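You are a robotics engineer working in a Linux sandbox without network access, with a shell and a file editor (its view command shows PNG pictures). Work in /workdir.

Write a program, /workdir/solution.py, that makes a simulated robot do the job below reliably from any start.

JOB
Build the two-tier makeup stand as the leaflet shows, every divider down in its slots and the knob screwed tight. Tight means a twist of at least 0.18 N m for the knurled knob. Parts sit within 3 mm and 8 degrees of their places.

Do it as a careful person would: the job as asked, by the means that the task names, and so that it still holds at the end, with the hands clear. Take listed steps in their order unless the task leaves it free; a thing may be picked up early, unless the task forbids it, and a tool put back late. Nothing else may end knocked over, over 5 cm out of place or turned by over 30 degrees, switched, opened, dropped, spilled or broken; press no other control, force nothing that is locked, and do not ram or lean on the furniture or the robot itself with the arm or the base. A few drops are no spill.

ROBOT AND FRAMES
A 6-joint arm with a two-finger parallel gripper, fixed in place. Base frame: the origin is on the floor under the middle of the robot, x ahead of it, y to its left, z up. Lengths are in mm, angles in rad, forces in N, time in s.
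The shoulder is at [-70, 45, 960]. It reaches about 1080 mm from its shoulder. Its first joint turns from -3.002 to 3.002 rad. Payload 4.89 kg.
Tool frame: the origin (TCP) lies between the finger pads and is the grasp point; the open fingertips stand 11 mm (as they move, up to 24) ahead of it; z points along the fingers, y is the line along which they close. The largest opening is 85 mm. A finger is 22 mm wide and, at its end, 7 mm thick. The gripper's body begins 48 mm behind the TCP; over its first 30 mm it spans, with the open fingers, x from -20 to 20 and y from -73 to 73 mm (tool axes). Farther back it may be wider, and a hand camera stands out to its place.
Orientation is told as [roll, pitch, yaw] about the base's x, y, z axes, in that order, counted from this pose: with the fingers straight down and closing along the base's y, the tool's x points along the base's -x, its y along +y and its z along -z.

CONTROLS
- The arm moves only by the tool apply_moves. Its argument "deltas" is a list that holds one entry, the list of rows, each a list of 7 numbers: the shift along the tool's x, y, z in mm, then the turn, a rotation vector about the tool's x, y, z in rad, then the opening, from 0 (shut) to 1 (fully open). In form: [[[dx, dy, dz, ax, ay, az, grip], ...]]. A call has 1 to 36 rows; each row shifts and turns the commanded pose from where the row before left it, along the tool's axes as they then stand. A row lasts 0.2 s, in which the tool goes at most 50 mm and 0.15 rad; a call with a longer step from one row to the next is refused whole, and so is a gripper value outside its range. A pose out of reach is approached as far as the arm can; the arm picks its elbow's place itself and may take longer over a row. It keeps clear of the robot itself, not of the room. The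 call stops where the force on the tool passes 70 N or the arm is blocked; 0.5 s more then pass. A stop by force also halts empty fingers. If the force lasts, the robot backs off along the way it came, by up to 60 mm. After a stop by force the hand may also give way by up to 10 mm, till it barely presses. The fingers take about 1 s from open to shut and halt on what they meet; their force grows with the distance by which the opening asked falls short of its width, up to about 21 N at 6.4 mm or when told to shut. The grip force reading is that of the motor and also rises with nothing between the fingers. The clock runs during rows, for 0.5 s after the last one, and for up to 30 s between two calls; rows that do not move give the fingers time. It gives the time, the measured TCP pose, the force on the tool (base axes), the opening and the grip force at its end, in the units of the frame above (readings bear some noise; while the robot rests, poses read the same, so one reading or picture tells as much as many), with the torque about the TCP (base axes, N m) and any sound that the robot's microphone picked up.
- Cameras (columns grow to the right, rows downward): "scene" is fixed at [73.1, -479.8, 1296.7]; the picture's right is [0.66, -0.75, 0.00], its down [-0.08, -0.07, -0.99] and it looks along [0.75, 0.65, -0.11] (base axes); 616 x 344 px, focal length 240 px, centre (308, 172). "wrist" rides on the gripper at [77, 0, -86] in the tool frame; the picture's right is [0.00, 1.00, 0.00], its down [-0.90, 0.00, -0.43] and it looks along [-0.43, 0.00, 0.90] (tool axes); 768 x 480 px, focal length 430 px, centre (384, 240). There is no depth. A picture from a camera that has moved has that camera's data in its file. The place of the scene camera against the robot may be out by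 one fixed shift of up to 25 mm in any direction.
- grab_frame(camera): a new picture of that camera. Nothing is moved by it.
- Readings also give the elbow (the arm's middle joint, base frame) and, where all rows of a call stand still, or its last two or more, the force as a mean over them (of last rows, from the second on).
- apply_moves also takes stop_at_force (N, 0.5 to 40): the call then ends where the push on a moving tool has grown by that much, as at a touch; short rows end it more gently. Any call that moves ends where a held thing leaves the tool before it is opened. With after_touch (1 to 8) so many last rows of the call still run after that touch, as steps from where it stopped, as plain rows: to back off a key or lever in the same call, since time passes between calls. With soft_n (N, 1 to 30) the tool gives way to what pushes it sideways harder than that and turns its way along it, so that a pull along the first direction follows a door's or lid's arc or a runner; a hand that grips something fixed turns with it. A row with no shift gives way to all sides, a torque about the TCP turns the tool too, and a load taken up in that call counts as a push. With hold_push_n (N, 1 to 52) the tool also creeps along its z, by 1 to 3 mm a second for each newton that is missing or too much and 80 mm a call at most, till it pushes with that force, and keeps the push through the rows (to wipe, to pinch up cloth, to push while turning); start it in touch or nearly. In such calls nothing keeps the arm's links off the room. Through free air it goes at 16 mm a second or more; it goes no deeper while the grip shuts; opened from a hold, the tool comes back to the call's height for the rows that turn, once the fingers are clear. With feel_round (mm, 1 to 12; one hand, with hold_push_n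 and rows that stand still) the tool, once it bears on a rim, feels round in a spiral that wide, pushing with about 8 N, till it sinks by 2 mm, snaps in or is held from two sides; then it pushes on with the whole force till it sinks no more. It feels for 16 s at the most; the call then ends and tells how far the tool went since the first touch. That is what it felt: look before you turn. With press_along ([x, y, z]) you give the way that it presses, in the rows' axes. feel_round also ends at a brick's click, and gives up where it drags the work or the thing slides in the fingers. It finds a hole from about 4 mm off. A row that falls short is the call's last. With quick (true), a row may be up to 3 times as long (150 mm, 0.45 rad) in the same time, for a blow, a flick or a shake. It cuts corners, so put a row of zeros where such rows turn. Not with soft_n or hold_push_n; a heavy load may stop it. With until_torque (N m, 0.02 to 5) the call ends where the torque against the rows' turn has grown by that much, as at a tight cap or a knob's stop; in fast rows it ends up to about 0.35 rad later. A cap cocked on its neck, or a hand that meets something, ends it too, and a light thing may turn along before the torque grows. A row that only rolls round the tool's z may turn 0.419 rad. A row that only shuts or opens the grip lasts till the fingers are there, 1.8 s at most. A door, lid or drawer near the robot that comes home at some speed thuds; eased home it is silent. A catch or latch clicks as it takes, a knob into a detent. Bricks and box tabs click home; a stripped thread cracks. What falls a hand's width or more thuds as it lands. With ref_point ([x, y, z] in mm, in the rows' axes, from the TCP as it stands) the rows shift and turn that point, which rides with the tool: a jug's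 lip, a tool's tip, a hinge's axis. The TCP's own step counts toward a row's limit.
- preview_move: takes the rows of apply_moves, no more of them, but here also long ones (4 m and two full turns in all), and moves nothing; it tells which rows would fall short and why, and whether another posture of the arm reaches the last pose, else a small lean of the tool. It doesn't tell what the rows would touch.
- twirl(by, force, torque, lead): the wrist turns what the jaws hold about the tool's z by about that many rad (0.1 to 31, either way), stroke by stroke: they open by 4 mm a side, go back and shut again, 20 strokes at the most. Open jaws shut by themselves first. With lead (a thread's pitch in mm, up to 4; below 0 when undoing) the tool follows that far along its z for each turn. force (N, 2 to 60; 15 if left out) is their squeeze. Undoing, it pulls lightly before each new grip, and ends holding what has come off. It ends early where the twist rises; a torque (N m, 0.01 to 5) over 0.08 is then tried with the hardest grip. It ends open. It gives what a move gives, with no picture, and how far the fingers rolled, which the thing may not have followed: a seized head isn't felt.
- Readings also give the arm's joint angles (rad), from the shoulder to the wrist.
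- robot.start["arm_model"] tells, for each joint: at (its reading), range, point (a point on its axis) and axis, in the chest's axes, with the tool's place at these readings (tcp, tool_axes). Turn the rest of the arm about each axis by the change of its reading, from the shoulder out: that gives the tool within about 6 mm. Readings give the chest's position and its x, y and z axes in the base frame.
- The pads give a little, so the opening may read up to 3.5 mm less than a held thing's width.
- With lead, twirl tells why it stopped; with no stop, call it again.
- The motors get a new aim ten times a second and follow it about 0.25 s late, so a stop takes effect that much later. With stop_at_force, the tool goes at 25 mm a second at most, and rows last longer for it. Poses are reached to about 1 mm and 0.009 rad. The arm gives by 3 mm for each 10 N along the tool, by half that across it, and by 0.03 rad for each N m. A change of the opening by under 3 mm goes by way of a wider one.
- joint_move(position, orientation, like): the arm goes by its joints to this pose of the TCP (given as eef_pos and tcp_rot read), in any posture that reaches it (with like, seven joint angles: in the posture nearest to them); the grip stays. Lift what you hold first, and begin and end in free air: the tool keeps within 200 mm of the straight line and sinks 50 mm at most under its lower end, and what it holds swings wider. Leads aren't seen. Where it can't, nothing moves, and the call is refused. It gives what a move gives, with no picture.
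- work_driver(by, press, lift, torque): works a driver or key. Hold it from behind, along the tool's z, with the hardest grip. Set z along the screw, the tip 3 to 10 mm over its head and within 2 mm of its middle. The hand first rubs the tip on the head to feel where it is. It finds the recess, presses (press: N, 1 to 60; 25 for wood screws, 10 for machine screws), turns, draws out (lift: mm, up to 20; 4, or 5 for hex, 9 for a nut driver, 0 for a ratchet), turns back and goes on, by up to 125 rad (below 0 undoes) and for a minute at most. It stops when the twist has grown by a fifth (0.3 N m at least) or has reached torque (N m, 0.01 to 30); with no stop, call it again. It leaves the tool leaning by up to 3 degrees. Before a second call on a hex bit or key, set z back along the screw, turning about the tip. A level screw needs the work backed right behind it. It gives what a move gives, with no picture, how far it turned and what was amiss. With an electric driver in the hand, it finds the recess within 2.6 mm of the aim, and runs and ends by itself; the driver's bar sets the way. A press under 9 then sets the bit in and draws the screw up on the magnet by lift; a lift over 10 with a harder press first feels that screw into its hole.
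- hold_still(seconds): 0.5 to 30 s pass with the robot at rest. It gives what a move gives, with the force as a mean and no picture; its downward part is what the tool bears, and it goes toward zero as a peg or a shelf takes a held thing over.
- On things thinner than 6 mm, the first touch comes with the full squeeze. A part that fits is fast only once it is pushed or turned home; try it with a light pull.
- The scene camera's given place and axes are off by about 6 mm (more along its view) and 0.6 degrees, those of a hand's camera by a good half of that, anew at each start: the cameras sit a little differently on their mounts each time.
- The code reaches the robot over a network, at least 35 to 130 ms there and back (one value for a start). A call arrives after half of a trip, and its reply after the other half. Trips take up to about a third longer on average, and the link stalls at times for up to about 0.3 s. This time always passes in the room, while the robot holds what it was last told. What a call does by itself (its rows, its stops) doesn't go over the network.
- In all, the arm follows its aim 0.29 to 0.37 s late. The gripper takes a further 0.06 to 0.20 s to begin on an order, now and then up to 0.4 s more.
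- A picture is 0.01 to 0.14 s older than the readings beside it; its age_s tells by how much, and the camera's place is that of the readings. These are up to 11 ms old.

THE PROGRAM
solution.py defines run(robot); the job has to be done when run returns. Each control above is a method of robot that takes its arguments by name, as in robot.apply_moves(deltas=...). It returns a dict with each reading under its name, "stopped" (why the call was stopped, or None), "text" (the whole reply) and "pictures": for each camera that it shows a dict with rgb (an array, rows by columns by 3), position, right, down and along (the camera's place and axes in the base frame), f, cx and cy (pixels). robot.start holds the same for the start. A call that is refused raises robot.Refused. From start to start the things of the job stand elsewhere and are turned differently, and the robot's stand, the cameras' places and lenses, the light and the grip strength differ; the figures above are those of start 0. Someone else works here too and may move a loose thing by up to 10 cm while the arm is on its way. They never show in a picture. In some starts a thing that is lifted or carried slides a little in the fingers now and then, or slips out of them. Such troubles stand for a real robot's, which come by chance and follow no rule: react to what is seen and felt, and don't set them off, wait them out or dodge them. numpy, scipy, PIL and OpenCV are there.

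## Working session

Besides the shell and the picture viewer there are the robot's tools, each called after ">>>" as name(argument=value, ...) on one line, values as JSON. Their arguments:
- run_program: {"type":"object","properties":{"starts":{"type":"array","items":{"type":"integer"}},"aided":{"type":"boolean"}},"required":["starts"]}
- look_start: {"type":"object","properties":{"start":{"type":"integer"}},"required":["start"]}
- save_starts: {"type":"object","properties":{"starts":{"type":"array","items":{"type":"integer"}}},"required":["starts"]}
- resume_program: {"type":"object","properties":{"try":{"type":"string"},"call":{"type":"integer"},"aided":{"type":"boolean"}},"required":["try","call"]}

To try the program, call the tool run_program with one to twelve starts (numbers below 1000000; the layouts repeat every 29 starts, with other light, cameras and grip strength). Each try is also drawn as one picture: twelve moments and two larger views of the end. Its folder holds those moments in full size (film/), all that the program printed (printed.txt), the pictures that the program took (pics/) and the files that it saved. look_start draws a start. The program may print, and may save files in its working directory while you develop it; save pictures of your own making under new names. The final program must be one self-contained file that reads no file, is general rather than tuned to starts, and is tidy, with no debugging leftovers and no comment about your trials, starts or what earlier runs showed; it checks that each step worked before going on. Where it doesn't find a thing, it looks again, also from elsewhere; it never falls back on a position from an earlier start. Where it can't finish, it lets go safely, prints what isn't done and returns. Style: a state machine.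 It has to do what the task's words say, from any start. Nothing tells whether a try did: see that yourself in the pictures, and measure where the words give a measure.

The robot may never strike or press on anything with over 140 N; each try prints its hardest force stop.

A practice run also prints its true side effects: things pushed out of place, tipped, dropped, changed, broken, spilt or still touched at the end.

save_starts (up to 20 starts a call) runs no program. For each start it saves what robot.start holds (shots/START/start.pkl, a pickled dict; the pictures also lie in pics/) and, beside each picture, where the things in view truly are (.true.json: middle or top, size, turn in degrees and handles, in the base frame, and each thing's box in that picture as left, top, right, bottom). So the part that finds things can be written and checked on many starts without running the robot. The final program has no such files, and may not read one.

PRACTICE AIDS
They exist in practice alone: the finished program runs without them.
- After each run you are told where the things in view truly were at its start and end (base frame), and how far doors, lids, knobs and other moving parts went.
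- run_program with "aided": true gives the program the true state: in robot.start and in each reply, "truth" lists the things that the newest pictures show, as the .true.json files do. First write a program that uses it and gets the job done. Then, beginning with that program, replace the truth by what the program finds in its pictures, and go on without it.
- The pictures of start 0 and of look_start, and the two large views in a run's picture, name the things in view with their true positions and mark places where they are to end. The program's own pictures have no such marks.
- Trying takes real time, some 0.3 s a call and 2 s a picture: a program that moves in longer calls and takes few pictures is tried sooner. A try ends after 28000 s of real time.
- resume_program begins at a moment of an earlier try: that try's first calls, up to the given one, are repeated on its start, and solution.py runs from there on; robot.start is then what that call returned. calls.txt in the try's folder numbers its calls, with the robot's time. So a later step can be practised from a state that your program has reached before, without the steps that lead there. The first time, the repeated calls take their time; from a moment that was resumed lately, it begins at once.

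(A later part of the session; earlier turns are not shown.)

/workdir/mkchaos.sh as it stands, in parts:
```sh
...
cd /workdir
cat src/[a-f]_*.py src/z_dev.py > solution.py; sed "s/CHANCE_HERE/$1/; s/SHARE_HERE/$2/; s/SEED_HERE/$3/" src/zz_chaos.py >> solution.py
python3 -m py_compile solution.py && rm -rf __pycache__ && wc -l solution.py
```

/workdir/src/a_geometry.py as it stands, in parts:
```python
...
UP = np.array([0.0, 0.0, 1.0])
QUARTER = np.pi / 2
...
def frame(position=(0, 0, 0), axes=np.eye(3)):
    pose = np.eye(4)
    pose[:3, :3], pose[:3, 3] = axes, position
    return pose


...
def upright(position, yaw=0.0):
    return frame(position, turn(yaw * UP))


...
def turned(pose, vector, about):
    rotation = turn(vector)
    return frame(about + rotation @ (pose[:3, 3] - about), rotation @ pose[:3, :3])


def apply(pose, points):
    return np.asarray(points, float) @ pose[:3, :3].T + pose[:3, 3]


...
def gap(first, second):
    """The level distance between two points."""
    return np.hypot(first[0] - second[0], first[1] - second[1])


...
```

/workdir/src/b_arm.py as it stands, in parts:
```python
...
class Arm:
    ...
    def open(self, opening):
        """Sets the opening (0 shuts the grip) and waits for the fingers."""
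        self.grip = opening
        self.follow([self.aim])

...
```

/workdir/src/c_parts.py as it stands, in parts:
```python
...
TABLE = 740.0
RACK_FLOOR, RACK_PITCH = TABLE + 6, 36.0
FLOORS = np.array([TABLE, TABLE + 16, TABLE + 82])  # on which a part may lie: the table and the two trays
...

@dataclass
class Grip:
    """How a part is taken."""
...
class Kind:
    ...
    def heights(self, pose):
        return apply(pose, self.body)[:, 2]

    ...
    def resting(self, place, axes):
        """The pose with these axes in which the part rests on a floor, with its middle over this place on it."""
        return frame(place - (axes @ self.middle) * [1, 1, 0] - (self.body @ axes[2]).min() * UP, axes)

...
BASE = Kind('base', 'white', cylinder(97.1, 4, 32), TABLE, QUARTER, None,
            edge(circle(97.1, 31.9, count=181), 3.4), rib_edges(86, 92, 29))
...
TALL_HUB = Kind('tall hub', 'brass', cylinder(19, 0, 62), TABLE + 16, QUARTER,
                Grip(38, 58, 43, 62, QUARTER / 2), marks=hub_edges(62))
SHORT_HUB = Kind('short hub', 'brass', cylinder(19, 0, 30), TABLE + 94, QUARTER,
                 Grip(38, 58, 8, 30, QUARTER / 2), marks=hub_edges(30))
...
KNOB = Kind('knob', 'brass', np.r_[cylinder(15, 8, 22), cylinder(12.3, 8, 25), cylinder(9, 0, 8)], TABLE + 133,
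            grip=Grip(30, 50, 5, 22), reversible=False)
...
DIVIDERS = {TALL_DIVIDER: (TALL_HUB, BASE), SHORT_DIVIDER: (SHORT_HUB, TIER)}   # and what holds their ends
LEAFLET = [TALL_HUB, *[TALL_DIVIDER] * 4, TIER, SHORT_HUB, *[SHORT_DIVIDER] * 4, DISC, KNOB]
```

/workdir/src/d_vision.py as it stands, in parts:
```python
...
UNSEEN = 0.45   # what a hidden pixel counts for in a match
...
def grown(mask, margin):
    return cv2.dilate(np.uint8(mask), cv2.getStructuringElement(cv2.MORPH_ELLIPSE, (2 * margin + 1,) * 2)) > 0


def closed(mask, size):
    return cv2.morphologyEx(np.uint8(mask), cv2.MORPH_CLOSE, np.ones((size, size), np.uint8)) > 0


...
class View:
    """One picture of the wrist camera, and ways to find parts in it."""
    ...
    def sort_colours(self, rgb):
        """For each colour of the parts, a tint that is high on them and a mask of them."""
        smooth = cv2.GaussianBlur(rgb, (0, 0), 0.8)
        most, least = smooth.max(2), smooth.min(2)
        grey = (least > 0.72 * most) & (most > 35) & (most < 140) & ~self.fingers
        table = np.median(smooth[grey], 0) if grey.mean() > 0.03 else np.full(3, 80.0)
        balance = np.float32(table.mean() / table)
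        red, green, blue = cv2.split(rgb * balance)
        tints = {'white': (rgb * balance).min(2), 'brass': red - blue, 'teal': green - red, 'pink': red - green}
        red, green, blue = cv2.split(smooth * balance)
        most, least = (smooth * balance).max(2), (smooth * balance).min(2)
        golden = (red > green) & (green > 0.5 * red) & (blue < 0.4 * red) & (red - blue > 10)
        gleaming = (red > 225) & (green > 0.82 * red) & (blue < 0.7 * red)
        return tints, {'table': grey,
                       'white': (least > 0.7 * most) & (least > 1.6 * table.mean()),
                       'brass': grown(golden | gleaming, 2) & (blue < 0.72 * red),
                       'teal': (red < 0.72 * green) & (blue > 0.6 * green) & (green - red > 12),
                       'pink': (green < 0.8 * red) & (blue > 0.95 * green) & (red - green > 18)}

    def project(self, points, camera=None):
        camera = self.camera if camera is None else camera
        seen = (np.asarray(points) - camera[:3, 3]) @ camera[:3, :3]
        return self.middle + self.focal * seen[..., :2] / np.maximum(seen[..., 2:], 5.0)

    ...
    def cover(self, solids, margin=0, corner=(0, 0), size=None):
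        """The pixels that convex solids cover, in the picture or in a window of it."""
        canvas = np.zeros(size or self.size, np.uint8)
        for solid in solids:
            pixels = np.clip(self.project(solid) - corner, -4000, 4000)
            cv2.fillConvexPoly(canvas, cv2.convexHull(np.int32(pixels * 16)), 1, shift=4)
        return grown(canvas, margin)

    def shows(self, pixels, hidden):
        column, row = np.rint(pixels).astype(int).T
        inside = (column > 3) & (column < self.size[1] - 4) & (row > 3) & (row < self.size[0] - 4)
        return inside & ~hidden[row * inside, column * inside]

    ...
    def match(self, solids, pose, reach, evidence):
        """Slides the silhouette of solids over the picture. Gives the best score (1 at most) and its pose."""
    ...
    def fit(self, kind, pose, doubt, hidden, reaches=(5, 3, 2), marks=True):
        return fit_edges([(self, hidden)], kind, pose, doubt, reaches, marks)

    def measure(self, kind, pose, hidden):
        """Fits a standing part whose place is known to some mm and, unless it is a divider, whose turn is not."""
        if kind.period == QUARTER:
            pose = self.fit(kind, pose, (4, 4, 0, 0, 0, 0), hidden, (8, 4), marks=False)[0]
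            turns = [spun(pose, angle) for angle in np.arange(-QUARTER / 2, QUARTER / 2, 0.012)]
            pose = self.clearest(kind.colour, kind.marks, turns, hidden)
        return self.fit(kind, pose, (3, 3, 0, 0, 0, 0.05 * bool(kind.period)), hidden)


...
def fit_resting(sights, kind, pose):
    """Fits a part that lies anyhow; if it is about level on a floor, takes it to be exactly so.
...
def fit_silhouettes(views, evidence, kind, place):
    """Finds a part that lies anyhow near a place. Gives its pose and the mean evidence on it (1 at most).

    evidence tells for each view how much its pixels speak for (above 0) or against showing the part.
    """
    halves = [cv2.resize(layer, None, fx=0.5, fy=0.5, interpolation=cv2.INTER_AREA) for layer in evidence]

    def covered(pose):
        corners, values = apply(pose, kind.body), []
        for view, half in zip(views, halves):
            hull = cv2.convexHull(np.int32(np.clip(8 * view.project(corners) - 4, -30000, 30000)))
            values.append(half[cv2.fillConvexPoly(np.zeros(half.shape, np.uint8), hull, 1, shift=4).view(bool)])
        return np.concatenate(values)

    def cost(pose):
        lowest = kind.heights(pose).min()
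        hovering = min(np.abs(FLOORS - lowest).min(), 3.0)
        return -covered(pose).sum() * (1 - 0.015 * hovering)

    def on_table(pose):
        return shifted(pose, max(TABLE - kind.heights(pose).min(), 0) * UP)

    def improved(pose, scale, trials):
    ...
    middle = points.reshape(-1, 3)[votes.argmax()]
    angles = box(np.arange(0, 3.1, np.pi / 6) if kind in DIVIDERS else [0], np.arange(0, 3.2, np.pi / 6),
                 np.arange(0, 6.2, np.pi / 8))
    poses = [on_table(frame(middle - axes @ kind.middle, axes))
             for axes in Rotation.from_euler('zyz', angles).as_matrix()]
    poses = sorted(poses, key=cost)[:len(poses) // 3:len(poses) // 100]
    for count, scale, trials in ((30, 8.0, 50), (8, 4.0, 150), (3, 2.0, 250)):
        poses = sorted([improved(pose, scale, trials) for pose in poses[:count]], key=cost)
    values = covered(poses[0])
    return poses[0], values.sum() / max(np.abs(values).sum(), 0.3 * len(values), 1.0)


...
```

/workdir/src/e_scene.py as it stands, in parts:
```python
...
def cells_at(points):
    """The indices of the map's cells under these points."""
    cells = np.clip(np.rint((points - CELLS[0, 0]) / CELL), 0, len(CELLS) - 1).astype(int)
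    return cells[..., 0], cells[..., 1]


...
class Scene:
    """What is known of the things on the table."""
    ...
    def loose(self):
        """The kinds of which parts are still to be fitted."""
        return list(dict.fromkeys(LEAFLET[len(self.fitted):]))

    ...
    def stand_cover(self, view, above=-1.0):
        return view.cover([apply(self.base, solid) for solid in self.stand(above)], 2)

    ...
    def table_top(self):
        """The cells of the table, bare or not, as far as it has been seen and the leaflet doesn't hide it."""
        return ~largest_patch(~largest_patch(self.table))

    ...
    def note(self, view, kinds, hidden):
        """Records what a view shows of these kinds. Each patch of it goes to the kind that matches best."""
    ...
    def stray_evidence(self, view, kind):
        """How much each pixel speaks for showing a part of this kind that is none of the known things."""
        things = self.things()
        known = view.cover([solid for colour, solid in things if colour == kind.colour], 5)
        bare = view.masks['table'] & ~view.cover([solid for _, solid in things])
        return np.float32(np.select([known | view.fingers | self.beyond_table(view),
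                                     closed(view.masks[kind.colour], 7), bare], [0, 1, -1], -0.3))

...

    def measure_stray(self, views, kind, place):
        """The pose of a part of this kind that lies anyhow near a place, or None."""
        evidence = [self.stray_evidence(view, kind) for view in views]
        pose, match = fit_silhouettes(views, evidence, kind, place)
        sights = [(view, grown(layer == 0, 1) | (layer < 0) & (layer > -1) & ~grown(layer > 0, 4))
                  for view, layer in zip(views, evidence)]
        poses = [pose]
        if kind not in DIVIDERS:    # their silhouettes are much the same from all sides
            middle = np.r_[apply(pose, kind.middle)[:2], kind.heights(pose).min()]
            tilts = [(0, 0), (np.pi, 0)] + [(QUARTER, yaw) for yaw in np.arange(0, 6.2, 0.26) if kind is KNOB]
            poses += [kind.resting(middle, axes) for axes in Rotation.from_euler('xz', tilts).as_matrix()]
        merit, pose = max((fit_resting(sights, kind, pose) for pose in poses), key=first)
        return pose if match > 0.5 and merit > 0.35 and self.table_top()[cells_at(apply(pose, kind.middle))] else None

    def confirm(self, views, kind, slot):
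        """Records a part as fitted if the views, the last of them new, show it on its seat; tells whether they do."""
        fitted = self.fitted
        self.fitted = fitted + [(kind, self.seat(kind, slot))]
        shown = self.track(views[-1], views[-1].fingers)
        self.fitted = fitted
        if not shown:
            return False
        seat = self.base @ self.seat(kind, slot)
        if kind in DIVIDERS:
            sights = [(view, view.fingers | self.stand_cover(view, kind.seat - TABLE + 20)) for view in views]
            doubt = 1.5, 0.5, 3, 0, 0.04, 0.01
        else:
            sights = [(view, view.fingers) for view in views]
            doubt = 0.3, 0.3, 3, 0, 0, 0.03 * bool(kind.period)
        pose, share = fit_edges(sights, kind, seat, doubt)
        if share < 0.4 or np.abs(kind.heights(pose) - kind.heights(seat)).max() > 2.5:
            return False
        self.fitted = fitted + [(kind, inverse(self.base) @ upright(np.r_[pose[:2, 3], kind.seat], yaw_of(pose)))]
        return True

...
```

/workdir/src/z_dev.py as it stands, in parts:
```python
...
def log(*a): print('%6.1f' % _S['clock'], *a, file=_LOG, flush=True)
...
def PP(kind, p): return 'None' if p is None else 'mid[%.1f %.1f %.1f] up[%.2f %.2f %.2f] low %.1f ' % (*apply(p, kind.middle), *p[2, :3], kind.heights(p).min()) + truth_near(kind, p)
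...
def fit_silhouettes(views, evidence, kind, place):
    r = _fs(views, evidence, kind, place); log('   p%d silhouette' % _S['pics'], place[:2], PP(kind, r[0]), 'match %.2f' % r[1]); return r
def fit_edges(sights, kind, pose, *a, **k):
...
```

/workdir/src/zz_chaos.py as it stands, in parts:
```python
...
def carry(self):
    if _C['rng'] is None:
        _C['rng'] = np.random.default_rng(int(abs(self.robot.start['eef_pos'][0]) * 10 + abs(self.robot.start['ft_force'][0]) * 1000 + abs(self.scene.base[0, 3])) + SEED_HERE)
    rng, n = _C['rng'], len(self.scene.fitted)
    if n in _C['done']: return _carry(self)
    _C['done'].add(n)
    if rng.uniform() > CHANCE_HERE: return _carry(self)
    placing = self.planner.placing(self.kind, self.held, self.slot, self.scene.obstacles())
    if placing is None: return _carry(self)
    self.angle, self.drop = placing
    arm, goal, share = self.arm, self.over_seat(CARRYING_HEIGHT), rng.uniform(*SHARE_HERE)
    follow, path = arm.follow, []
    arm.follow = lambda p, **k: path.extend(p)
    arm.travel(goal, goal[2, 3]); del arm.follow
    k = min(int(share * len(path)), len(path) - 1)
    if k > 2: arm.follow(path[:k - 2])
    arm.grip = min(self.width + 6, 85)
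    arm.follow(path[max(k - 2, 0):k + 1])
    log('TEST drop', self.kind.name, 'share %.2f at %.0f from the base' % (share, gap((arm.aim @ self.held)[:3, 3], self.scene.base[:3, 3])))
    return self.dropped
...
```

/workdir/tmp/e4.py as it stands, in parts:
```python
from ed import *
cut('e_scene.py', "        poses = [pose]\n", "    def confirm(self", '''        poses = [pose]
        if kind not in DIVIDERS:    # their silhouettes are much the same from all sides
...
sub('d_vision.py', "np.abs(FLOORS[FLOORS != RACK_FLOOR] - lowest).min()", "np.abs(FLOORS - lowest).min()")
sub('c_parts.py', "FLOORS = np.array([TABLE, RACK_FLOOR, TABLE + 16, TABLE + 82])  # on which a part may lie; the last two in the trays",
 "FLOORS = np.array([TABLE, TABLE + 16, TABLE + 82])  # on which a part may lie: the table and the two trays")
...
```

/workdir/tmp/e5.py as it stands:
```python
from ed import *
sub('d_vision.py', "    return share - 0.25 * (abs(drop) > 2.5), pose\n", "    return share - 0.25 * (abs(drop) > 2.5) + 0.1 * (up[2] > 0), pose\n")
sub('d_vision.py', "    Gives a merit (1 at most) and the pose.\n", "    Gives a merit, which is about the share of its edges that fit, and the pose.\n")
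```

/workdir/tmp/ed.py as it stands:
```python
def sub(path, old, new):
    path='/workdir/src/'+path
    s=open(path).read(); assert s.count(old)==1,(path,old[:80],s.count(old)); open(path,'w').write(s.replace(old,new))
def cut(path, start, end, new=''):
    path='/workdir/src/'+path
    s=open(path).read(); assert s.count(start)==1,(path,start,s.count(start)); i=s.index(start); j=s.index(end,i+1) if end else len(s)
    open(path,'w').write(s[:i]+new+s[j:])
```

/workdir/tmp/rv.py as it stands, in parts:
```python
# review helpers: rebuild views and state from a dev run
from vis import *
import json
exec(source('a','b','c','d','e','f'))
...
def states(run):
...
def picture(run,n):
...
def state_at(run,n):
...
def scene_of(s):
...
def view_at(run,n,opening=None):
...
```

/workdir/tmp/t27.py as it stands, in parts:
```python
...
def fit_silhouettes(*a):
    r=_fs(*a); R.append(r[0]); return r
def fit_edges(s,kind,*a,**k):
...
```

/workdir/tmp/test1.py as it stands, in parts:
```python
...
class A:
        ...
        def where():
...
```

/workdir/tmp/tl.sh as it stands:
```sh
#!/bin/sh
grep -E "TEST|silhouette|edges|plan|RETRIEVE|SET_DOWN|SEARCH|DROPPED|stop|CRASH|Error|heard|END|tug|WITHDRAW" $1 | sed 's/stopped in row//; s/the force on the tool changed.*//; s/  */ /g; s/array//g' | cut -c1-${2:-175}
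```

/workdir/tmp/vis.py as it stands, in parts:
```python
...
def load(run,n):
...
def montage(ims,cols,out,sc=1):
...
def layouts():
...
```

```bash
cd /workdir; python3 tmp/sm.py 22 1000 | sed 's/ *[0-9.]* #[0-9]* heard: thud[, thud]*//g'; for s in 3 22 25 27 14 11; do grep "TEST drop" runs/022_start$s/log.txt | sed 's/TEST drop//; s/from the base//' | tr '\n' ';'; echo; done; sh tmp/tl.sh runs/022_start14/log.txt 150 | tail -32
```

```text
022_start3 DROPPED(tall hub #34 p15 z904.5) SEARCH(tall hub #34 p15) RETRIEVE(tall hub #42 p19) SET_DOWN(tall hub #54 p23) SEARCH(tall hub #63 p24) LOCATE(tall hub #74 p29) SEARCH(tall hub #74 p29) CARRY(tall hub #91 p36) 402.7DROPPED(tall divider #228 p70 z902.0) SEARCH(tall divider #228 p70) RETRIEVE(tall divider #236 p74) SET_DOWN(tall divider #250 p79) SEARCH(tall divider #259 p80) WITHDRAW(upper tier #322 p100 z857.5) FIND_STA(upper tier #323 p100) WITHDRAW(short divider #472 p140 z830.3) DROPPED(short divider #511 p149 z902.0) SEARCH(short divider #511 p149) RETRIEVE(short divider #519 p153) SET_DOWN(short divider #528 p156) 879.2DROPPED(short divider #529 p156 z950.2) SEARCH(short divider #529 p156) RETRIEVE(short divider #537 p160) SET_DOWN(short divider #551 p165) SEARCH(short divider #561 p166) WITHDRAW(short divider #587 p175 z862.5) RETRIEVE(knob #636 p187) SET_DOWN(knob #650 p192) SEARCH(knob #659 p193) DONE 1325.0 END real 1618 cpu 71 pics 2
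022_start11 482.0DROPPED(short divider #280 p77 z902.0) SEARCH(short divider #280 p77) 567.3DROPPED(short divider #330 p91 z902.0) SEARCH(short divider #330 p91) 706.0DROPPED(top disc #415 p114 z902.0) SEARCH(top disc #415 p114) RETRIEVE(knob #447 p125) SET_DOWN(knob #456 p128) SEARCH(knob #465 p129) 832.6DROPPED(knob #484 p136 z902.0) SEARCH(knob #484 p136) RETRIEVE(knob #492 p140) SET_DOWN(knob #503 p144) SEARCH(knob #512 p145) RETRIEVE(knob #520 p149) SET_DOWN(knob #529 p152) SEARCH(knob #538 p153) DONE 1190.2 END real 1527 cpu 65 pics 165
022_start14 85.4DROPPED(tall hub #42 p19 z902.5) SEARCH(tall hub #42 p19) RETRIEVE(tall hub #50 p23) SET_DOWN(tall hub #59 p26) SEARCH(tall hub #68 p27) CARRY(tall hub #85 p34) DROPPED(tall divider #109 p41 z803.1) SEARCH(tall divider #109 p41) DROPPED(tall divider #127 p48 z873.3) SEARCH(tall divider #127 p48) SEARCH(tall divider #261 p98) 609.5 GAVE UP no tall divider is to be seen 609.5 END real 572 cpu 74 pics 125
022_start22 173.3DROPPED(tall divider #96 p31 z902.0) SEARCH(tall divider #96 p31) RETRIEVE(tall divider #104 p35) SET_DOWN(tall divider #115 p39) SEARCH(tall divider #124 p40) RETRIEVE(tall divider #132 p44) SET_DOWN(tall divider #147 p49) SEARCH(tall divider #156 p50) 457.7DROPPED(tall divider #243 p74 z902.0) SEARCH(tall divider #243 p74) RETRIEVE(tall divider #251 p78) SET_DOWN(tall divider #260 p81) SEARCH(tall divider #270 p82) RETRIEVE(tall divider #278 p86) SET_DOWN(tall divider #288 p89) SEARCH(tall divider #297 p90) 735.2DROPPED(short hub #390 p116 z902.0) SEARCH(short hub #390 p116) DROPPED(short divider #507 p149 z875.6) SEARCH(short divider #507 p149) RETRIEVE(knob #608 p178) SET_DOWN(knob #619 p182) SEARCH(knob #629 p183) 1163.4DROPPED(knob #648 p190 z902.0) SEARCH(knob #648 p190) RETRIEVE(knob #656 p194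) SET_DOWN(knob #669 p199) SEARCH(knob #678 p200) DONE 1466.9 END real 1783 cpu 76 pics 212
022_start25 219.0DROPPED(tall divider #125 p38 z902.0) SEARCH(tall divider #125 p38) RETRIEVE(tall divider #133 p42) SET_DOWN(tall divider #144 p46) SEARCH(tall divider #153 p47) RETRIEVE(tall divider #161 p51) SET_DOWN(tall divider #172 p55) SEARCH(tall divider #181 p56) 420.1DROPPED(tall divider #233 p71 z902.0) SEARCH(tall divider #233 p71) RETRIEVE(tall divider #241 p75) SET_DOWN(tall divider #254 p80) SEARCH(tall divider #263 p81) RETRIEVE(tall divider #271 p85) SET_DOWN(tall divider #281 p88) SEARCH(tall divider #290 p89) DONE 1164.5 END real 1496 cpu 53 pics 163
022_start27 230.8DROPPED(tall divider #131 p38 z901.4) SEARCH(tall divider #131 p38) CARRY(tall divider #148 p45) LOCATE(short hub #247 p72) 491.7DROPPED(short divider #292 p86 z902.0) SEARCH(short divider #292 p86) DROPPED(knob #469 p133 z870.3) SEARCH(knob #469 p133) RETRIEVE(knob #477 p137) SET_DOWN(knob #486 p140) SEARCH(knob #495 p141) DONE 1071.3 END real 1424 cpu 54 pics 151
 402.7  tall divider share 0.43 at 218 ; 845.4  short divider share 0.81 at 71 ;
 173.3  tall divider share 0.52 at 166 ; 457.7  tall divider share 0.61 at 128 ; 735.2  short hub share 0.42 at 198 ; 922.3  short divider share 0.11 at 255 ;1163.4  knob share 0.37 at 135 ;
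 219.0  tall divider share 0.33 at 237 ; 420.1  tall divider share 0.15 at 320 ;
 491.7  short divider share 0.82 at 64 ; 780.1  knob share 0.11 at 247 ;
 248.3  tall divider share 0.13 at 218 ;
 482.0  short divider share 0.81 at 65 ; 567.3  short divider share 0.34 at 243 ; 706.0  top disc share 0.38 at 178 ; 832.6  knob share 0.40 at 130 ;
 85.4 #42 p19 DROPPED tall hub w0.0 under 902.5 F [ 2.1 -0.3 0.1]
 85.4 #42 p19 SEARCH tall hub w0.0 F [ 2.1 -0.3 0.1]
 100.4 p23 silhouette [192.54 868.65] mid[192.6 869.6 760.1] up[-0.96 0.26 -0.04] low 740.0 err(-0.4 0.6 1.1 y7.6 t90) match 0.90
 100.4 p23 edges 3 tall hub mid[193.0 869.4 759.0] up[0.00 1.00 0.00] low 740.0 err(-0.0 0.4 0.0 y-0.1 t90) STRAY
 100.4 #50 p23 RETRIEVE tall hub w84.7 F [0.3 0.3 0.2]
 100.4 plan ('width 38', ([ 2.95, -0.75, 0. ]), ([0.79, 0.82, 0. ]), 'mid[424.0 496.0 771.0] up[0.00 -0.00 1.00] low 740.0 err(231.0 -373.0 12.0 y-34.
 119.1 #59 p26 SET_DOWN tall hub w37.3 under 808.5 F [-0.4 0.3 -1.4]
 134.1 #64 stop [414.2, 488.7, 781.9] [0.1, -0.5, 1.1] 12: 
 140.1 #68 p27 SEARCH tall hub w50.4 F [ 0. -0.5 0.5]
 156.3 p31 silhouette [429.72 506.79] mid[424.1 498.3 771.5] up[0.02 0.01 1.00] low 740.0 err(1.1 0.3 0.5 y24.5 t180) match 0.75
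 156.3 p31 edges 3 tall hub mid[423.9 498.3 771.0] up[0.00 0.00 1.00] low 740.0 err(0.9 0.3 0.0 y24.8 t180) STRAY
 195.1 p37 edges 1 tall hub mid[507.3 668.2 786.3] up[0.00 0.00 1.00] low 755.3 err(0.3 0.2 -0.7 y-0.3 t180) share 0.75 dz 0.7
 212.6 #109 stop [356.6, 820.3, 865.6] [0.1, -0.5, 0.3] 9: the held thing left the tool; the commande
 212.6 #109 p41 DROPPED tall divider w0.1 under 803.1 F [ 0.1 -0.5 0.3]
 212.6 #109 p41 SEARCH tall divider w0.1 F [ 0.1 -0.5 0.3]
 228.9 p45 silhouette [361.65 832.4 ] mid[357.2 823.5 775.6] up[0.02 -0.03 1.00] low 745.0 err(0.2 0.5 -0.4 y-0.5 t3) match 0.67
 228.9 p45 edges 3 tall divider mid[357.1 824.0 776.0] up[0.00 -0.00 1.00] low 746.0 err(0.1 1.0 -0.0 y-0.5 t3) STRAY
 248.3 TEST drop tall divider share 0.13 at 218 from the base
 248.3 #127 p48 DROPPED tall divider w10.1 under 873.3 F [-0.2 0.7 0.1]
 248.3 #127 p48 SEARCH tall divider w10.1 F [-0.2 0.7 0.1]
 264.0 p52 silhouette [359.32 834.2 ] mid[355.1 825.8 776.3] up[-0.01 -0.01 1.00] low 745.9 err(0.1 -0.2 0.3 y-0.4 t0) match 0.66
 264.0 p52 edges 3 tall divider mid[355.3 825.7 776.0] up[-0.00 -0.00 1.00] low 746.0 err(0.3 -0.3 -0.0 y-0.2 t0) STRAY
 307.4 #158 stop [552.1, 692.7, 821.1] [-0.6, 0.3, -0.2] 18: 
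 317.4 p58 edges 1 tall divider mid[553.2 694.6 784.1] up[0.00 -0.00 1.00] low 754.0 err(0.2 1.6 -1.9 y0.2 t0) share 0.89 dz 2.0
 372.9 #195 stop [480.1, 715.4, 821.4] [-0.1, 0.4, 1.4] 18: 
 383.0 p68 edges 1 tall divider mid[481.5 715.1 785.9] up[0.00 -0.00 1.00] low 755.9 err(0.5 0.1 -0.1 y0.0 t0) share 0.86 dz 0.1
 504.6 #261 p98 SEARCH tall divider w85.1 F [ 0.7 -0.5 0.7]
 524.4 p102 silhouette [322.34 932.45] mid[342.2 918.2 767.0] up[-0.02 0.54 0.84] low 740.0 err(5.2 -10.8 -9.0 y-0.3 t7) match 0.41
 524.4 p102 edges 3 tall divider mid STRAY
 555.3 p108 silhouette [367.12 924.37] mid[341.2 917.7 770.4] up[-0.12 0.55 0.82] low 740.0 err(4.2 -11.3 -5.6 y-4.7 t7) match 0.55
 555.3 p108 edges 3 tall divider mid STRAY
 609.5 END real 572 cpu 74 pics 125
```

```bash
cd /workdir/tmp; awk '$1>383 && $1<440' ../runs/022_start14/log.txt | cut -c1-200 | grep -v "see \(short\|upper\|knob\|top\)" | head -30; cat > t30.py <<'EOF'
from rv import *
run=sys.argv[1]; H=int(sys.argv[2])
montage([cv2.resize(picture(run,int(n))['rgb'][max(240-H,0):240+H,384-H:384+H],(360,360),interpolation=cv2.INTER_CUBIC) for n in sys.argv[3:]],4,'m.png',1)
EOF
python3 t30.py 022_start14 150 38 59 69 70 71 100 101 102
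```

```text
 386.3       p69 see tall divider [('0.60', '[343.7 897.6 746.0 y10.5]', 'err(-0.3 0.6 -0.0 y-0.5 t0)')]
 386.3       p69 fit tall divider [344.2 897.3 746.0 y11.3] share 0.76 d [ 0.45 -0.28  0.  ] 0.8 err(0.2 0.3 -0.0 y0.3 t0)
 386.3       p69 fit tall divider [338.5 933.5 746.0 y11.0] share 0.22 d [1.31 0.46 0.  ] 0.5 err(1.5 4.5 -0.0 y0.0 t7)
 388.7       p70 see tall divider [('0.59', '[343.5 897.6 746.0 y10.1]', 'err(-0.5 0.6 -0.0 y-0.9 t0)')]
 388.7       p70 fit tall divider [343.7 897.2 746.0 y11.3] share 0.75 d [ 0.27 -0.38  0.  ] 1.2 err(-0.3 0.2 -0.0 y0.3 t0)
 388.7       p70 fit tall divider [338.1 933.4 746.0 y11.0] share 0.21 d [0.95 0.31 0.  ] 1.0 err(1.1 4.4 -0.0 y0.0 t7)
 393.5       p71 see tall divider [('0.68', '[344.1 896.6 746.0 y12.9]', 'err(0.1 -0.4 -0.0 y1.9 t0)')]
 393.5       p71 fit tall divider [343.6 897.2 746.0 y10.7] share 0.76 d [-0.46  0.62  0.  ] -2.2 err(-0.4 0.2 -0.0 y-0.3 t0)
 393.5       p71 fit tall divider [336.7 931.1 746.0 y13.8] share 0.27 d [ 0.73 -0.58  0.  ] 0.9 err(-0.3 2.1 -0.0 y2.8 t7)
 406.0       p73 see tall divider [('0.53', '[344.8 897.9 746.0 y11.7]', 'err(0.8 0.9 -0.0 y0.7 t0)')]
 409.9       p74 see tall divider [('0.60', '[343.8 897.8 746.0 y10.1]', 'err(-0.2 0.8 -0.0 y-0.9 t0)')]
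 409.9       p74 fit tall divider [344.1 897.4 746.0 y11.3] share 0.76 d [ 0.24 -0.34  0.  ] 1.2 err(0.1 0.4 -0.0 y0.3 t0)
 409.9       p74 fit tall divider [338.3 933.6 746.0 y11.0] share 0.22 d [0.8  0.44 0.  ] 0.9 err(1.3 4.6 -0.0 y-0.0 t7)
 412.3       p75 see tall divider [('0.59', '[343.9 897.4 746.0 y11.3]', 'err(-0.1 0.4 -0.0 y0.3 t0)'), ('0.60', '[344.0 897.5 746.0 y11.7]', 'err(0.0 0.5 -0.0 y0.7 t0)')]
 412.3       p75 fit tall divider [344.1 897.6 746.0 y11.3] share 0.77 d [0.04 0.09 0.  ] -0.4 err(0.1 0.6 -0.0 y0.3 t0)
 412.3       p75 fit tall divider [338.4 933.7 746.0 y11.0] share 0.22 d [1.67 1.   0.  ] -0.6 err(1.4 4.7 -0.0 y0.0 t7)
 417.0       p76 see tall divider [('0.68', '[344.2 897.0 746.0 y13.3]', 'err(0.2 0.0 -0.0 y2.3 t0)')]
 417.0       p76 fit tall divider [343.8 897.2 746.0 y11.0] share 0.78 d [-0.39  0.11  0.  ] -2.4 err(-0.2 0.2 -0.0 y-0.0 t0)
 417.0       p76 fit tall divider [336.7 931.6 746.0 y13.5] share 0.26 d [ 0.82 -0.5   0.  ] 0.1 err(-0.3 2.6 -0.0 y2.5 t7)
```

View /workdir/tmp/m.png

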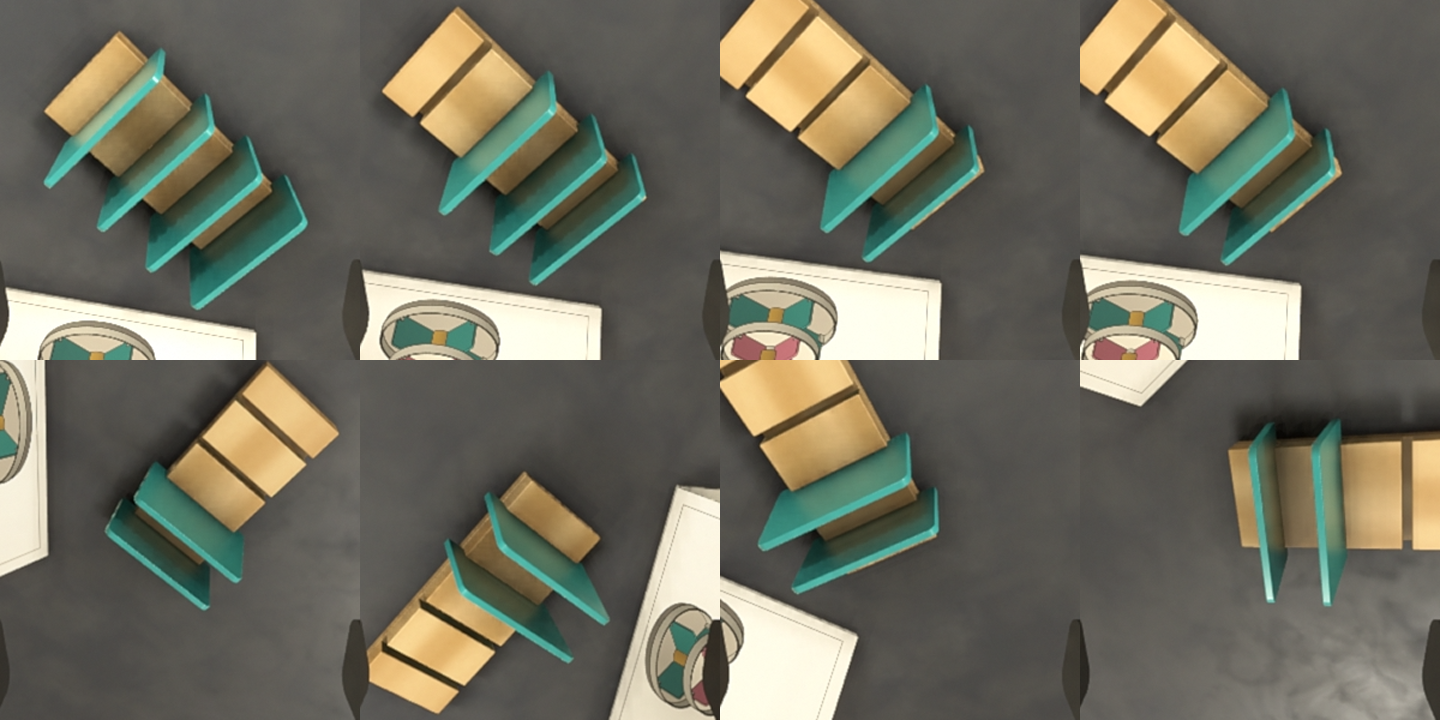

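```bash
cd /workdir/tmp; cat > e6.py <<'EOF'
from ed import *
sub('d_vision.py', '''        return self.fit(kind, pose, (3, 3, 0, 0, 0, 0.05 * bool(kind.period)), hidden)
''', '''        fits = [self.fit(kind, start, (3, 3, 0, 0, 0, 0.05 * bool(kind.period)), hidden)
                for start in (leaning(pose) if kind in DIVIDERS else [pose])]
        return max(fits, key=lambda fit: fit[1] - abs(fit[0][2, 1]))
''')
sub('c_parts.py', '''@dataclass
class Grip:''', '''def leaning(pose):
    """The poses in which a divider may stand in a slot of its rack, which has some play."""
    return [pose @ turned(np.eye(4), [lean, 0, 0], 10 * UP) for lean in (0, 0.06, -0.06, 0.12, -0.12)]


@dataclass
class Grip:''')
sub('d_vision.py', '''    """Finds a part that lies anyhow near a place. Gives its pose and the mean evidence on it (1 at most).
''', '''    """The rough pose of a part that lies anyhow near a place.
''')
sub('d_vision.py', '''    def covered(pose):
        corners, values = apply(pose, kind.body), []
        for view, half in zip(views, halves):
            hull = cv2.convexHull(np.int32(np.clip(8 * view.project(corners) - 4, -30000, 30000)))
            values.append(half[cv2.fillConvexPoly(np.zeros(half.shape, np.uint8), hull, 1, shift=4).view(bool)])
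        return np.concatenate(values)

    def cost(pose):
        lowest = kind.heights(pose).min()
        hovering = min(np.abs(FLOORS - lowest).min(), 3.0)
        return -covered(pose).sum() * (1 - 0.015 * hovering)
''', '''    def cost(pose):
        corners, total = apply(pose, kind.body), 0.0
        for view, half in zip(views, halves):
            hull = cv2.convexHull(np.int32(np.clip(8 * view.project(corners) - 4, -30000, 30000)))
            total += half[cv2.fillConvexPoly(np.zeros(half.shape, np.uint8), hull, 1, shift=4).view(bool)].sum()
        hovering = min(np.abs(FLOORS - corners[:, 2].min()).min(), 3.0)
        return -total * (1 - 0.015 * hovering)
''')
sub('d_vision.py', '''    values = covered(poses[0])
    return poses[0], values.sum() / max(np.abs(values).sum(), 0.3 * len(values), 1.0)
''', '''    return poses[0]
''')
cut('e_scene.py', "    def measure_stray(self", "    def confirm(self", '''    def alternatives(self, kind, pose):
        """Poses near this one that a part's silhouettes may not tell from it."""
        middle = apply(pose, kind.middle)
        if kind in DIVIDERS:
            slots = [self.racks[kind] @ frame((0, k * RACK_PITCH, 0)) for k in np.arange(-1.5, 2) if kind in self.racks]
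            return [start for slot in slots if gap(slot[:3, 3], middle) < RACK_PITCH for start in leaning(slot)]
        tilts = [(0, 0), (np.pi, 0)] + [(QUARTER, yaw) for yaw in np.arange(0, 6.2, 0.26) if kind is KNOB]
        return [kind.resting(np.r_[middle[:2], kind.heights(pose).min()], axes)
                for axes in Rotation.from_euler('xz', tilts).as_matrix()]

    def measure_stray(self, views, kind, place):
        """The pose of a part of this kind that lies anyhow near a place, or None."""
        evidence = [self.stray_evidence(view, kind) for view in views]
        sights = [(view, grown(layer == 0, 1) | (layer < 0) & (layer > -1) & ~grown(layer > 0, 4))
                  for view, layer in zip(views, evidence)]
        rough = fit_silhouettes(views, evidence, kind, place)
        fits = [fit_resting(sights, kind, pose) for pose in [rough] + self.alternatives(kind, rough)]
        for merit, pose in sorted(fits, key=first, reverse=True):
            votes = np.concatenate([layer[view.cover([apply(pose, kind.body)])] for view, layer in zip(views, evidence)])
            shown = votes.sum() > 0.5 * max(np.abs(votes).sum(), 0.3 * len(votes))
            if merit > 0.35 and shown and self.table_top()[cells_at(apply(pose, kind.middle))]:
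                return pose
        return None

''')
sub('z_dev.py', "PP(kind, r[0]), 'match %.2f' % r[1]); return r", "PP(kind, r)); return r")
EOF
python3 e6.py; sed -i 's/R.append(r\[0\]); return r$/R.append(r if len(r)==4 else r[0]); return r/' t27.py; cat > t31.py <<'EOF'
# re-measure rows of dividers from recorded views
from rv import *
for a in sys.argv[1:]:
    run,ns=a.split(':')
    for n in map(int,ns.split(',')):
        v,rgb,s=view_at(run,n,85.3); sc=scene_of(s); kind=LEAFLET[len(sc.fitted)]; sc.seen.pop(kind,None)
        sc.note(v,sc.loose(),v.fingers)
        if kind not in sc.seen: print(run,n,'unseen'); continue
        score,poses=sc.seen[kind]
        print(run,n,'%.2f'%score,[(apply(p,kind.middle)[:2].round(1).tolist(),round(float(np.degrees(p[2,1]))),round(float(sh),2)) for p,sh in [v.measure(kind,p,v.fingers|sc.stand_cover(v)) for p in poses]])
EOF
python3 t31.py 022_start14:38,59,69,70,71,74,76; python3 t27.py 022_start14:45,52,102,108 | cut -c1-200
```

```text
022_start14 38 0.63 [([358.7, 822.4], 0, 0.79), ([351.5, 857.7], 0, 0.76), ([345.1, 895.0], 3, 0.83), ([337.3, 928.5], 0, 0.77)]
022_start14 59 0.60 [([351.0, 861.7], 0, 0.76), ([343.9, 897.1], 0, 0.76), ([337.5, 929.5], 7, 0.77)]
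022_start14 69 0.60 [([344.2, 897.3], 0, 0.76), ([337.5, 929.3], 7, 0.75)]
022_start14 70 0.59 [([344.7, 899.0], 3, 0.81), ([337.1, 929.3], 7, 0.76)]
022_start14 71 0.68 [([342.8, 898.7], 3, 0.88), ([337.6, 929.4], 7, 0.73)]
022_start14 74 0.60 [([344.1, 897.4], 0, 0.76), ([337.4, 929.5], 7, 0.76)]
022_start14 76 0.68 [([342.8, 898.7], 3, 0.9), ([337.8, 929.5], 7, 0.7)]
022_start14 45 tall divider  745.0 err(0.2 0.5 -0.4 y-0.5 t3) match 0.67
   -> [-0.  0.  1.] [(1.04, 1.0), (0.1, 1.0), (0.0, 1.0)] 1.3s
022_start14 52 tall divider  745.9 err(0.1 -0.2 0.3 y-0.4 t0) match 0.66
   -> [-0. -0.  1.] [(1.05, 1.0), (0.64, 1.0), (0.61, 1.0), (0.1, 1.0), (0.0, 1.0)] 1.3s
022_start14 102 tall divider  740.0 err(5.2 -10.8 -9.0 y-0.3 t7) match 0.41
   -> [-0. -0.  1.] [(1.05, 1.0), (1.04, 1.0), (0.96, 1.0), (0.27, 0.8), (0.18, 1.0), (0.05, 1.0)] 2.0s
022_start14 108 tall divider  740.0 err(4.2 -11.3 -5.6 y-4.7 t7) match 0.55
   -> [-0. -0.  1.] [(1.03, 1.0), (0.85, 1.0), (0.78, 1.0), (0.42, 1.0), (0.29, 0.8), (0.22, 1.0)] 1.3s
```

View /workdir/tmp/m.png

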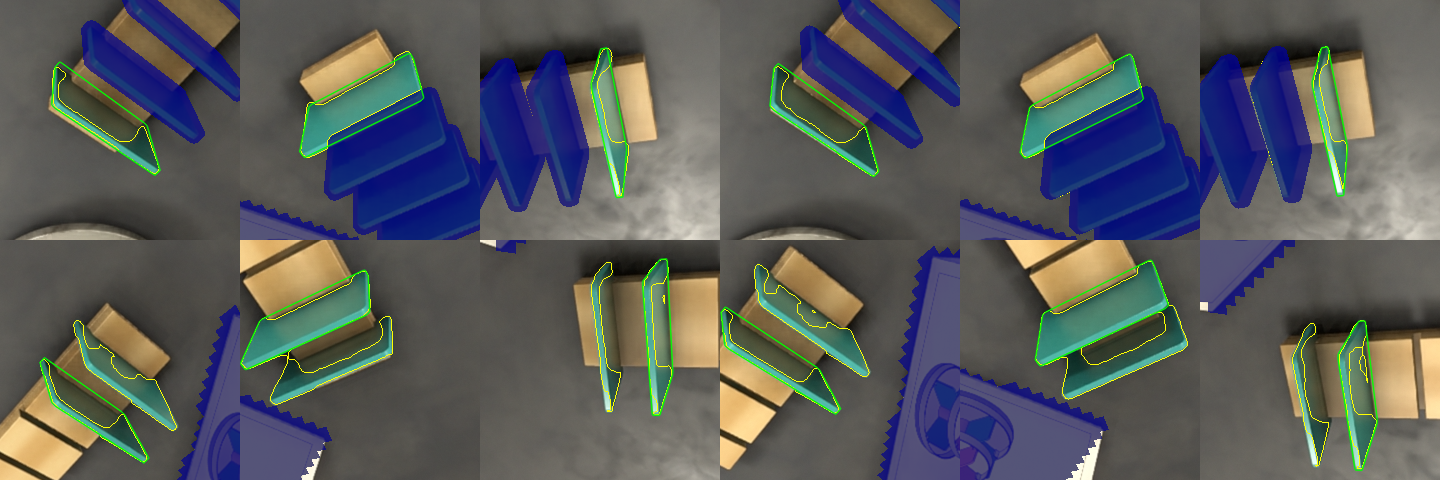

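```bash
cd /workdir/tmp; python3 - <<'EOF'
from ed import *
sub('c_parts.py', "for lean in (0, 0.06, -0.06, 0.12, -0.12)]", "for lean in (0, 0.12, -0.12)]")
sub('d_vision.py', "fit[1] - abs(fit[0][2, 1]))", "fit[1] - 2 * abs(fit[0][2, 1]))")
import glob,re,collections,numpy as np
for name in ('tall divider','short divider','tall hub','short hub','knob','top disc','upper tier'):
    good=collections.defaultdict(list); bad=[]
    for f in sorted(glob.glob('/workdir/runs/0*/log.txt')):
        run=f.split('/')[-2]
        if int(run[:3])<17: continue
        st=''
        for l in open(f):
            m=re.match(r'\s*[\d.]+ #\d+ p\d+ ([A-Z_]+) (.*?) w',l)
            if m: st=m.groups()
            if ' see '+name in l:
                for sc,a,b in re.findall(r"\('([\d.]+)', '\[.*?\]', 'err\(([-\d.]+) ([-\d.]+)",l):
                    e=np.hypot(float(a),float(b))
                    if e<15:
                        if st==('LOCATE',name): good[run].append(float(sc))
                    elif e>60: bad.append((float(sc),run))
    lo=sorted((min(v),max(v),k) for k,v in good.items())
    print(name,'lowest true at locate',lo[:6],'\n   false',sorted(bad)[::-1][:8],len(bad))
EOF
```

```text
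tall divider lowest true at locate [(0.53, 0.79, '022_start14'), (0.63, 0.87, '019_start12'), (0.64, 0.88, '018_start14'), (0.7, 0.86, '018_start1'), (0.71, 0.86, '019_start32'), (0.72, 0.81, '022_start3')] 
   false [] 0
short divider lowest true at locate [(0.52, 0.77, '019_start22'), (0.55, 0.82, '019_start32'), (0.59, 0.79, '022_start22'), (0.6, 0.83, '019_start5'), (0.77, 0.81, '018_start14'), (0.77, 0.81, '018_start23')] 
   false [(0.52, '019_start32')] 1
tall hub lowest true at locate [(0.71, 0.71, '019_start4'), (0.72, 0.72, '018_start7'), (0.72, 0.72, '019_start24'), (0.73, 0.73, '020_start7'), (0.73, 0.76, '018_start3'), (0.74, 0.74, '018_start10')] 
   false [(0.86, '020_start13'), (0.86, '018_start13'), (0.84, '019_start30'), (0.84, '019_start12'), (0.81, '019_start49'), (0.8, '022_start25'), (0.79, '022_start22'), (0.79, '021_start2')] 33
short hub lowest true at locate [(0.8, 0.86, '022_start27'), (0.83, 0.83, '018_start23'), (0.83, 0.83, '019_start24'), (0.83, 0.83, '021_start7'), (0.85, 0.85, '018_start7'), (0.87, 0.87, '018_start14')] 
   false [(0.91, '021_start16'), (0.9, '020_start10'), (0.9, '020_start1'), (0.9, '018_start10'), (0.88, '018_start1'), (0.87, '019_start32'), (0.87, '019_start15'), (0.86, '020_start13')] 68
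knob lowest true at locate [(0.89, 0.89, '019_start24'), (0.91, 0.91, '018_start14'), (0.92, 0.92, '019_start5'), (0.93, 0.93, '018_start23'), (0.93, 0.93, '019_start4'), (0.93, 0.93, '019_start49')] 
   false [(0.75, '022_start14'), (0.71, '018_start14')] 2
top disc lowest true at locate [(0.94, 0.94, '019_start6'), (0.94, 0.94, '022_start11'), (0.94, 0.94, '022_start22'), (0.95, 0.95, '019_start4'), (0.95, 0.95, '021_start2'), (0.96, 0.96, '018_start10')] 
   false [] 0
upper tier lowest true at locate [(0.98, 0.98, '019_start9'), (0.99, 0.99, '018_start1'), (0.99, 0.99, '018_start10'), (0.99, 0.99, '018_start13'), (0.99, 0.99, '018_start14'), (0.99, 0.99, '018_start23')] 
   false [(0.76, '021_start2'), (0.75, '019_start5'), (0.74, '019_start5'), (0.73, '019_start0'), (0.72, '019_start15'), (0.72, '019_start0'), (0.71, '021_start16'), (0.71, '019_start0')] 12
```

```bash
cd /workdir/tmp; cat > t32.py <<'EOF'
from rv import *
import rv
LAY=layouts()
runs=[d.split('/')[-1] for d in sorted(glob.glob('/workdir/runs/0*')) if int(d.split('/')[-1][:3])>=17 and os.path.exists(d+'/states.pkl')]
seen=set(); out=[]
for run in runs:
    n0=int(run.split('start')[1])
    if n0 in seen: continue
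    seen.add(n0); T=LAY[n0%29][1]
    S=states(run); last=[s for s in S if s['state']=='calibrate_camera'][0]['pics']
    loc=[s for s in S if s['state']=='locate'][0]['pics']
    for n in list(range(1,last+1))+[loc+1]:
        p=picture(run,n); v=View(p,state_at(run,n)['mount'],85.3)
        for name in ('tall hub','short hub'):
            if name not in T: continue
            c=np.array(T[name][0]['centre'],float); px=v.project(c)
            if not v.shows(px[None],grown(v.fingers,25))[0] or not (40<px[0]<728 and 40<px[1]<440): continue
            out.append((run,n,name,c,p,v.camera))
pickle.dump(out,open('hubs.pkl','wb')); print(len(out),len(seen))
EOF
python3 t32.py; cat > t33.py <<'EOF'
from rv import *
D=pickle.load(open('hubs.pkl','rb'))
def variant(v,rgb,which):
    ev=v.evidence(['brass'],3,v.fingers)
    if which==0: return ev
    mask=ev[0]>0.9
    if which==1:
        odd=~mask&~v.masks['table']&~v.fingers&~v.masks['white']
        odd&=cv2.GaussianBlur(rgb,(0,0),0.8).max(2)<=45
        return [np.where(odd,np.float32(0.5),e) for e in ev]
    sm=cv2.GaussianBlur(np.float32(rgb),(0,0),0.8); tb=np.median(sm[v.masks['table']],0); r,g,b=cv2.split(sm*np.float32(tb.mean()/tb))
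    dim=(b<which*r)&(r<tb.mean())&(r>g)&(r-b>4)
    m=closed(mask|dim&grown(mask,10),3)
    return [np.where(v.fingers,UNSEEN,l).astype(np.float32) for l in (m,~m&~v.masks['white'])]
R={}
for run,n,name,c,p,cam in D:
    v=View(p,np.eye(4),85.3); v.camera=cam
    for which in (0,1,0.7,0.8):
        ev=variant(v,p['rgb'],which)
        sc=[v.match([k.body],upright([c[0],c[1],TABLE]),25,ev)[0] for k in (TALL_HUB,SHORT_HUB)]
        R.setdefault((which,name),[]).append(sc+[run,n])
for k,r in R.items():
    a=np.array([x[:2] for x in r]); i=int(k[1]!='tall hub'); ok=a.max(1)>0.4; a=a[ok]
    d=a[:,i]-a[:,1-i]
    print(k,len(a),'own',np.percentile(a[:,i],[0,5,25,50]),'margin',np.percentile(d,[0,5,25,50]),'wrong',(d<0).sum())
pickle.dump(R,open('hubsR.pkl','wb'))
EOF
python3 t33.py
```

```text
175 25
(0, 'tall hub') 79 own [0.66 0.72 0.79 0.84] margin [-0.13 -0.08  0.08  0.15] wrong 11
(1, 'tall hub') 79 own [0.66 0.71 0.8  0.84] margin [-0.13 -0.08  0.09  0.15] wrong 10
(0.7, 'tall hub') 79 own [0.71 0.87 0.91 0.94] margin [0.04 0.13 0.25 0.27] wrong 0
(0.8, 'tall hub') 79 own [0.73 0.88 0.94 0.96] margin [0.03 0.18 0.28 0.32] wrong 0
(0, 'short hub') 96 own [0.82 0.86 0.89 0.91] margin [0.09 0.15 0.23 0.27] wrong 0
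(1, 'short hub') 96 own [0.77 0.84 0.89 0.92] margin [0.09 0.15 0.22 0.27] wrong 0
(0.7, 'short hub') 96 own [0.87 0.91 0.93 0.95] margin [0.09 0.15 0.24 0.28] wrong 0
(0.8, 'short hub') 96 own [0.88 0.92 0.95 0.96] margin [0.03 0.1  0.23 0.27] wrong 0
```

```bash
cd /workdir/tmp; python3 - <<'EOF'
from ed import *
sub('d_vision.py', '''        return tints, {'table': grey,''', '''        dim = grown(golden, 10) & (red > green) & (red < table.mean()) & (red - blue > 4)
        return tints, {'table': grey,''')
sub('d_vision.py', '''grown(golden | gleaming, 2) & (blue < 0.72 * red),''', '''(grown(golden | gleaming, 2) | dim) & (blue < 0.74 * red),''')
EOF
sed -i 's/for which in (0,1,0.7,0.8)/for which in (0,)/' t33.py; python3 t33.py; cat > t34.py <<'EOF'
# replay the surveys of all runs and compare with the layout's truth
from rv import *
LAY=layouts(); NAMES={'base':'stand base','knob':'knurled knob'}
runs=[d.split('/')[-1] for d in sorted(glob.glob('/workdir/runs/0*')) if int(d.split('/')[-1][:3])>=17 and os.path.exists(d+'/states.pkl')]
seen=set(); low={}
for run in runs[int(sys.argv[1])::2]:
    n0=int(run.split('start')[1])
    if n0 in seen: continue
    seen.add(n0); T=LAY[n0%29][1]
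    last=[s for s in states(run) if s['state']=='calibrate_camera'][0]['pics']
    sc=Scene()
    for n in range(1,last+1):
        v=View(picture(run,n),np.eye(4),85.3); sc.note(v,[BASE]+sc.loose(),v.fingers)
    msg=[]
    for k in [BASE]+sc.loose():
        if k not in sc.seen: msg.append(k.name+' MISSING'); continue
        ts=T.get(NAMES.get(k.name,k.name),[]); s,ps=sc.seen[k]; low.setdefault(k.name,[]).append(s)
        e=max(min([gap(p[:3,3],t['centre']) for t in ts] or [0]) for p in ps)
        if e>15 and (k not in DIVIDERS or len(ts)==4): msg.append('%s off %.0f (%.2f)'%(k.name,e,s))
    if msg: print(run,msg)
print({k:np.round(sorted(v)[:3],2).tolist() for k,v in low.items()})
EOF
python3 t34.py 0 > o0.txt & python3 t34.py 1 > o1.txt; wait; cat o0.txt o1.txt
```

```text
(0, 'tall hub') 79 own [0.72 0.85 0.92 0.94] margin [0.04 0.15 0.26 0.29] wrong 0
(0, 'short hub') 96 own [0.88 0.92 0.94 0.95] margin [0.07 0.13 0.24 0.28] wrong 0
018_start20 ['tall hub MISSING']
019_start24 ['tall divider off 32 (0.65)']
019_start6 ['base off 614 (0.68)']
022_start27 ['short divider off 41 (0.63)']
{'base': [0.68, 0.79, 0.81], 'tall hub': [0.92, 0.93, 0.93], 'tall divider': [0.53, 0.56, 0.58], 'upper tier': [0.86, 0.9, 0.95], 'short hub': [0.91, 0.93, 0.93], 'short divider': [0.61, 0.63, 0.65], 'top disc': [0.87, 0.9, 0.91], 'knob': [0.9, 0.95, 0.96]}
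018_start23 ['tall divider MISSING']
019_start4 ['short divider off 37 (0.63)']
{'base': [0.76, 0.8, 0.87], 'tall hub': [0.91, 0.91, 0.92], 'tall divider': [0.57, 0.59, 0.61], 'upper tier': [0.9, 0.95, 0.96], 'short hub': [0.9, 0.91, 0.92], 'short divider': [0.63, 0.65, 0.68], 'top disc': [0.73, 0.93, 0.93], 'knob': [0.92, 0.95, 0.96]}
```

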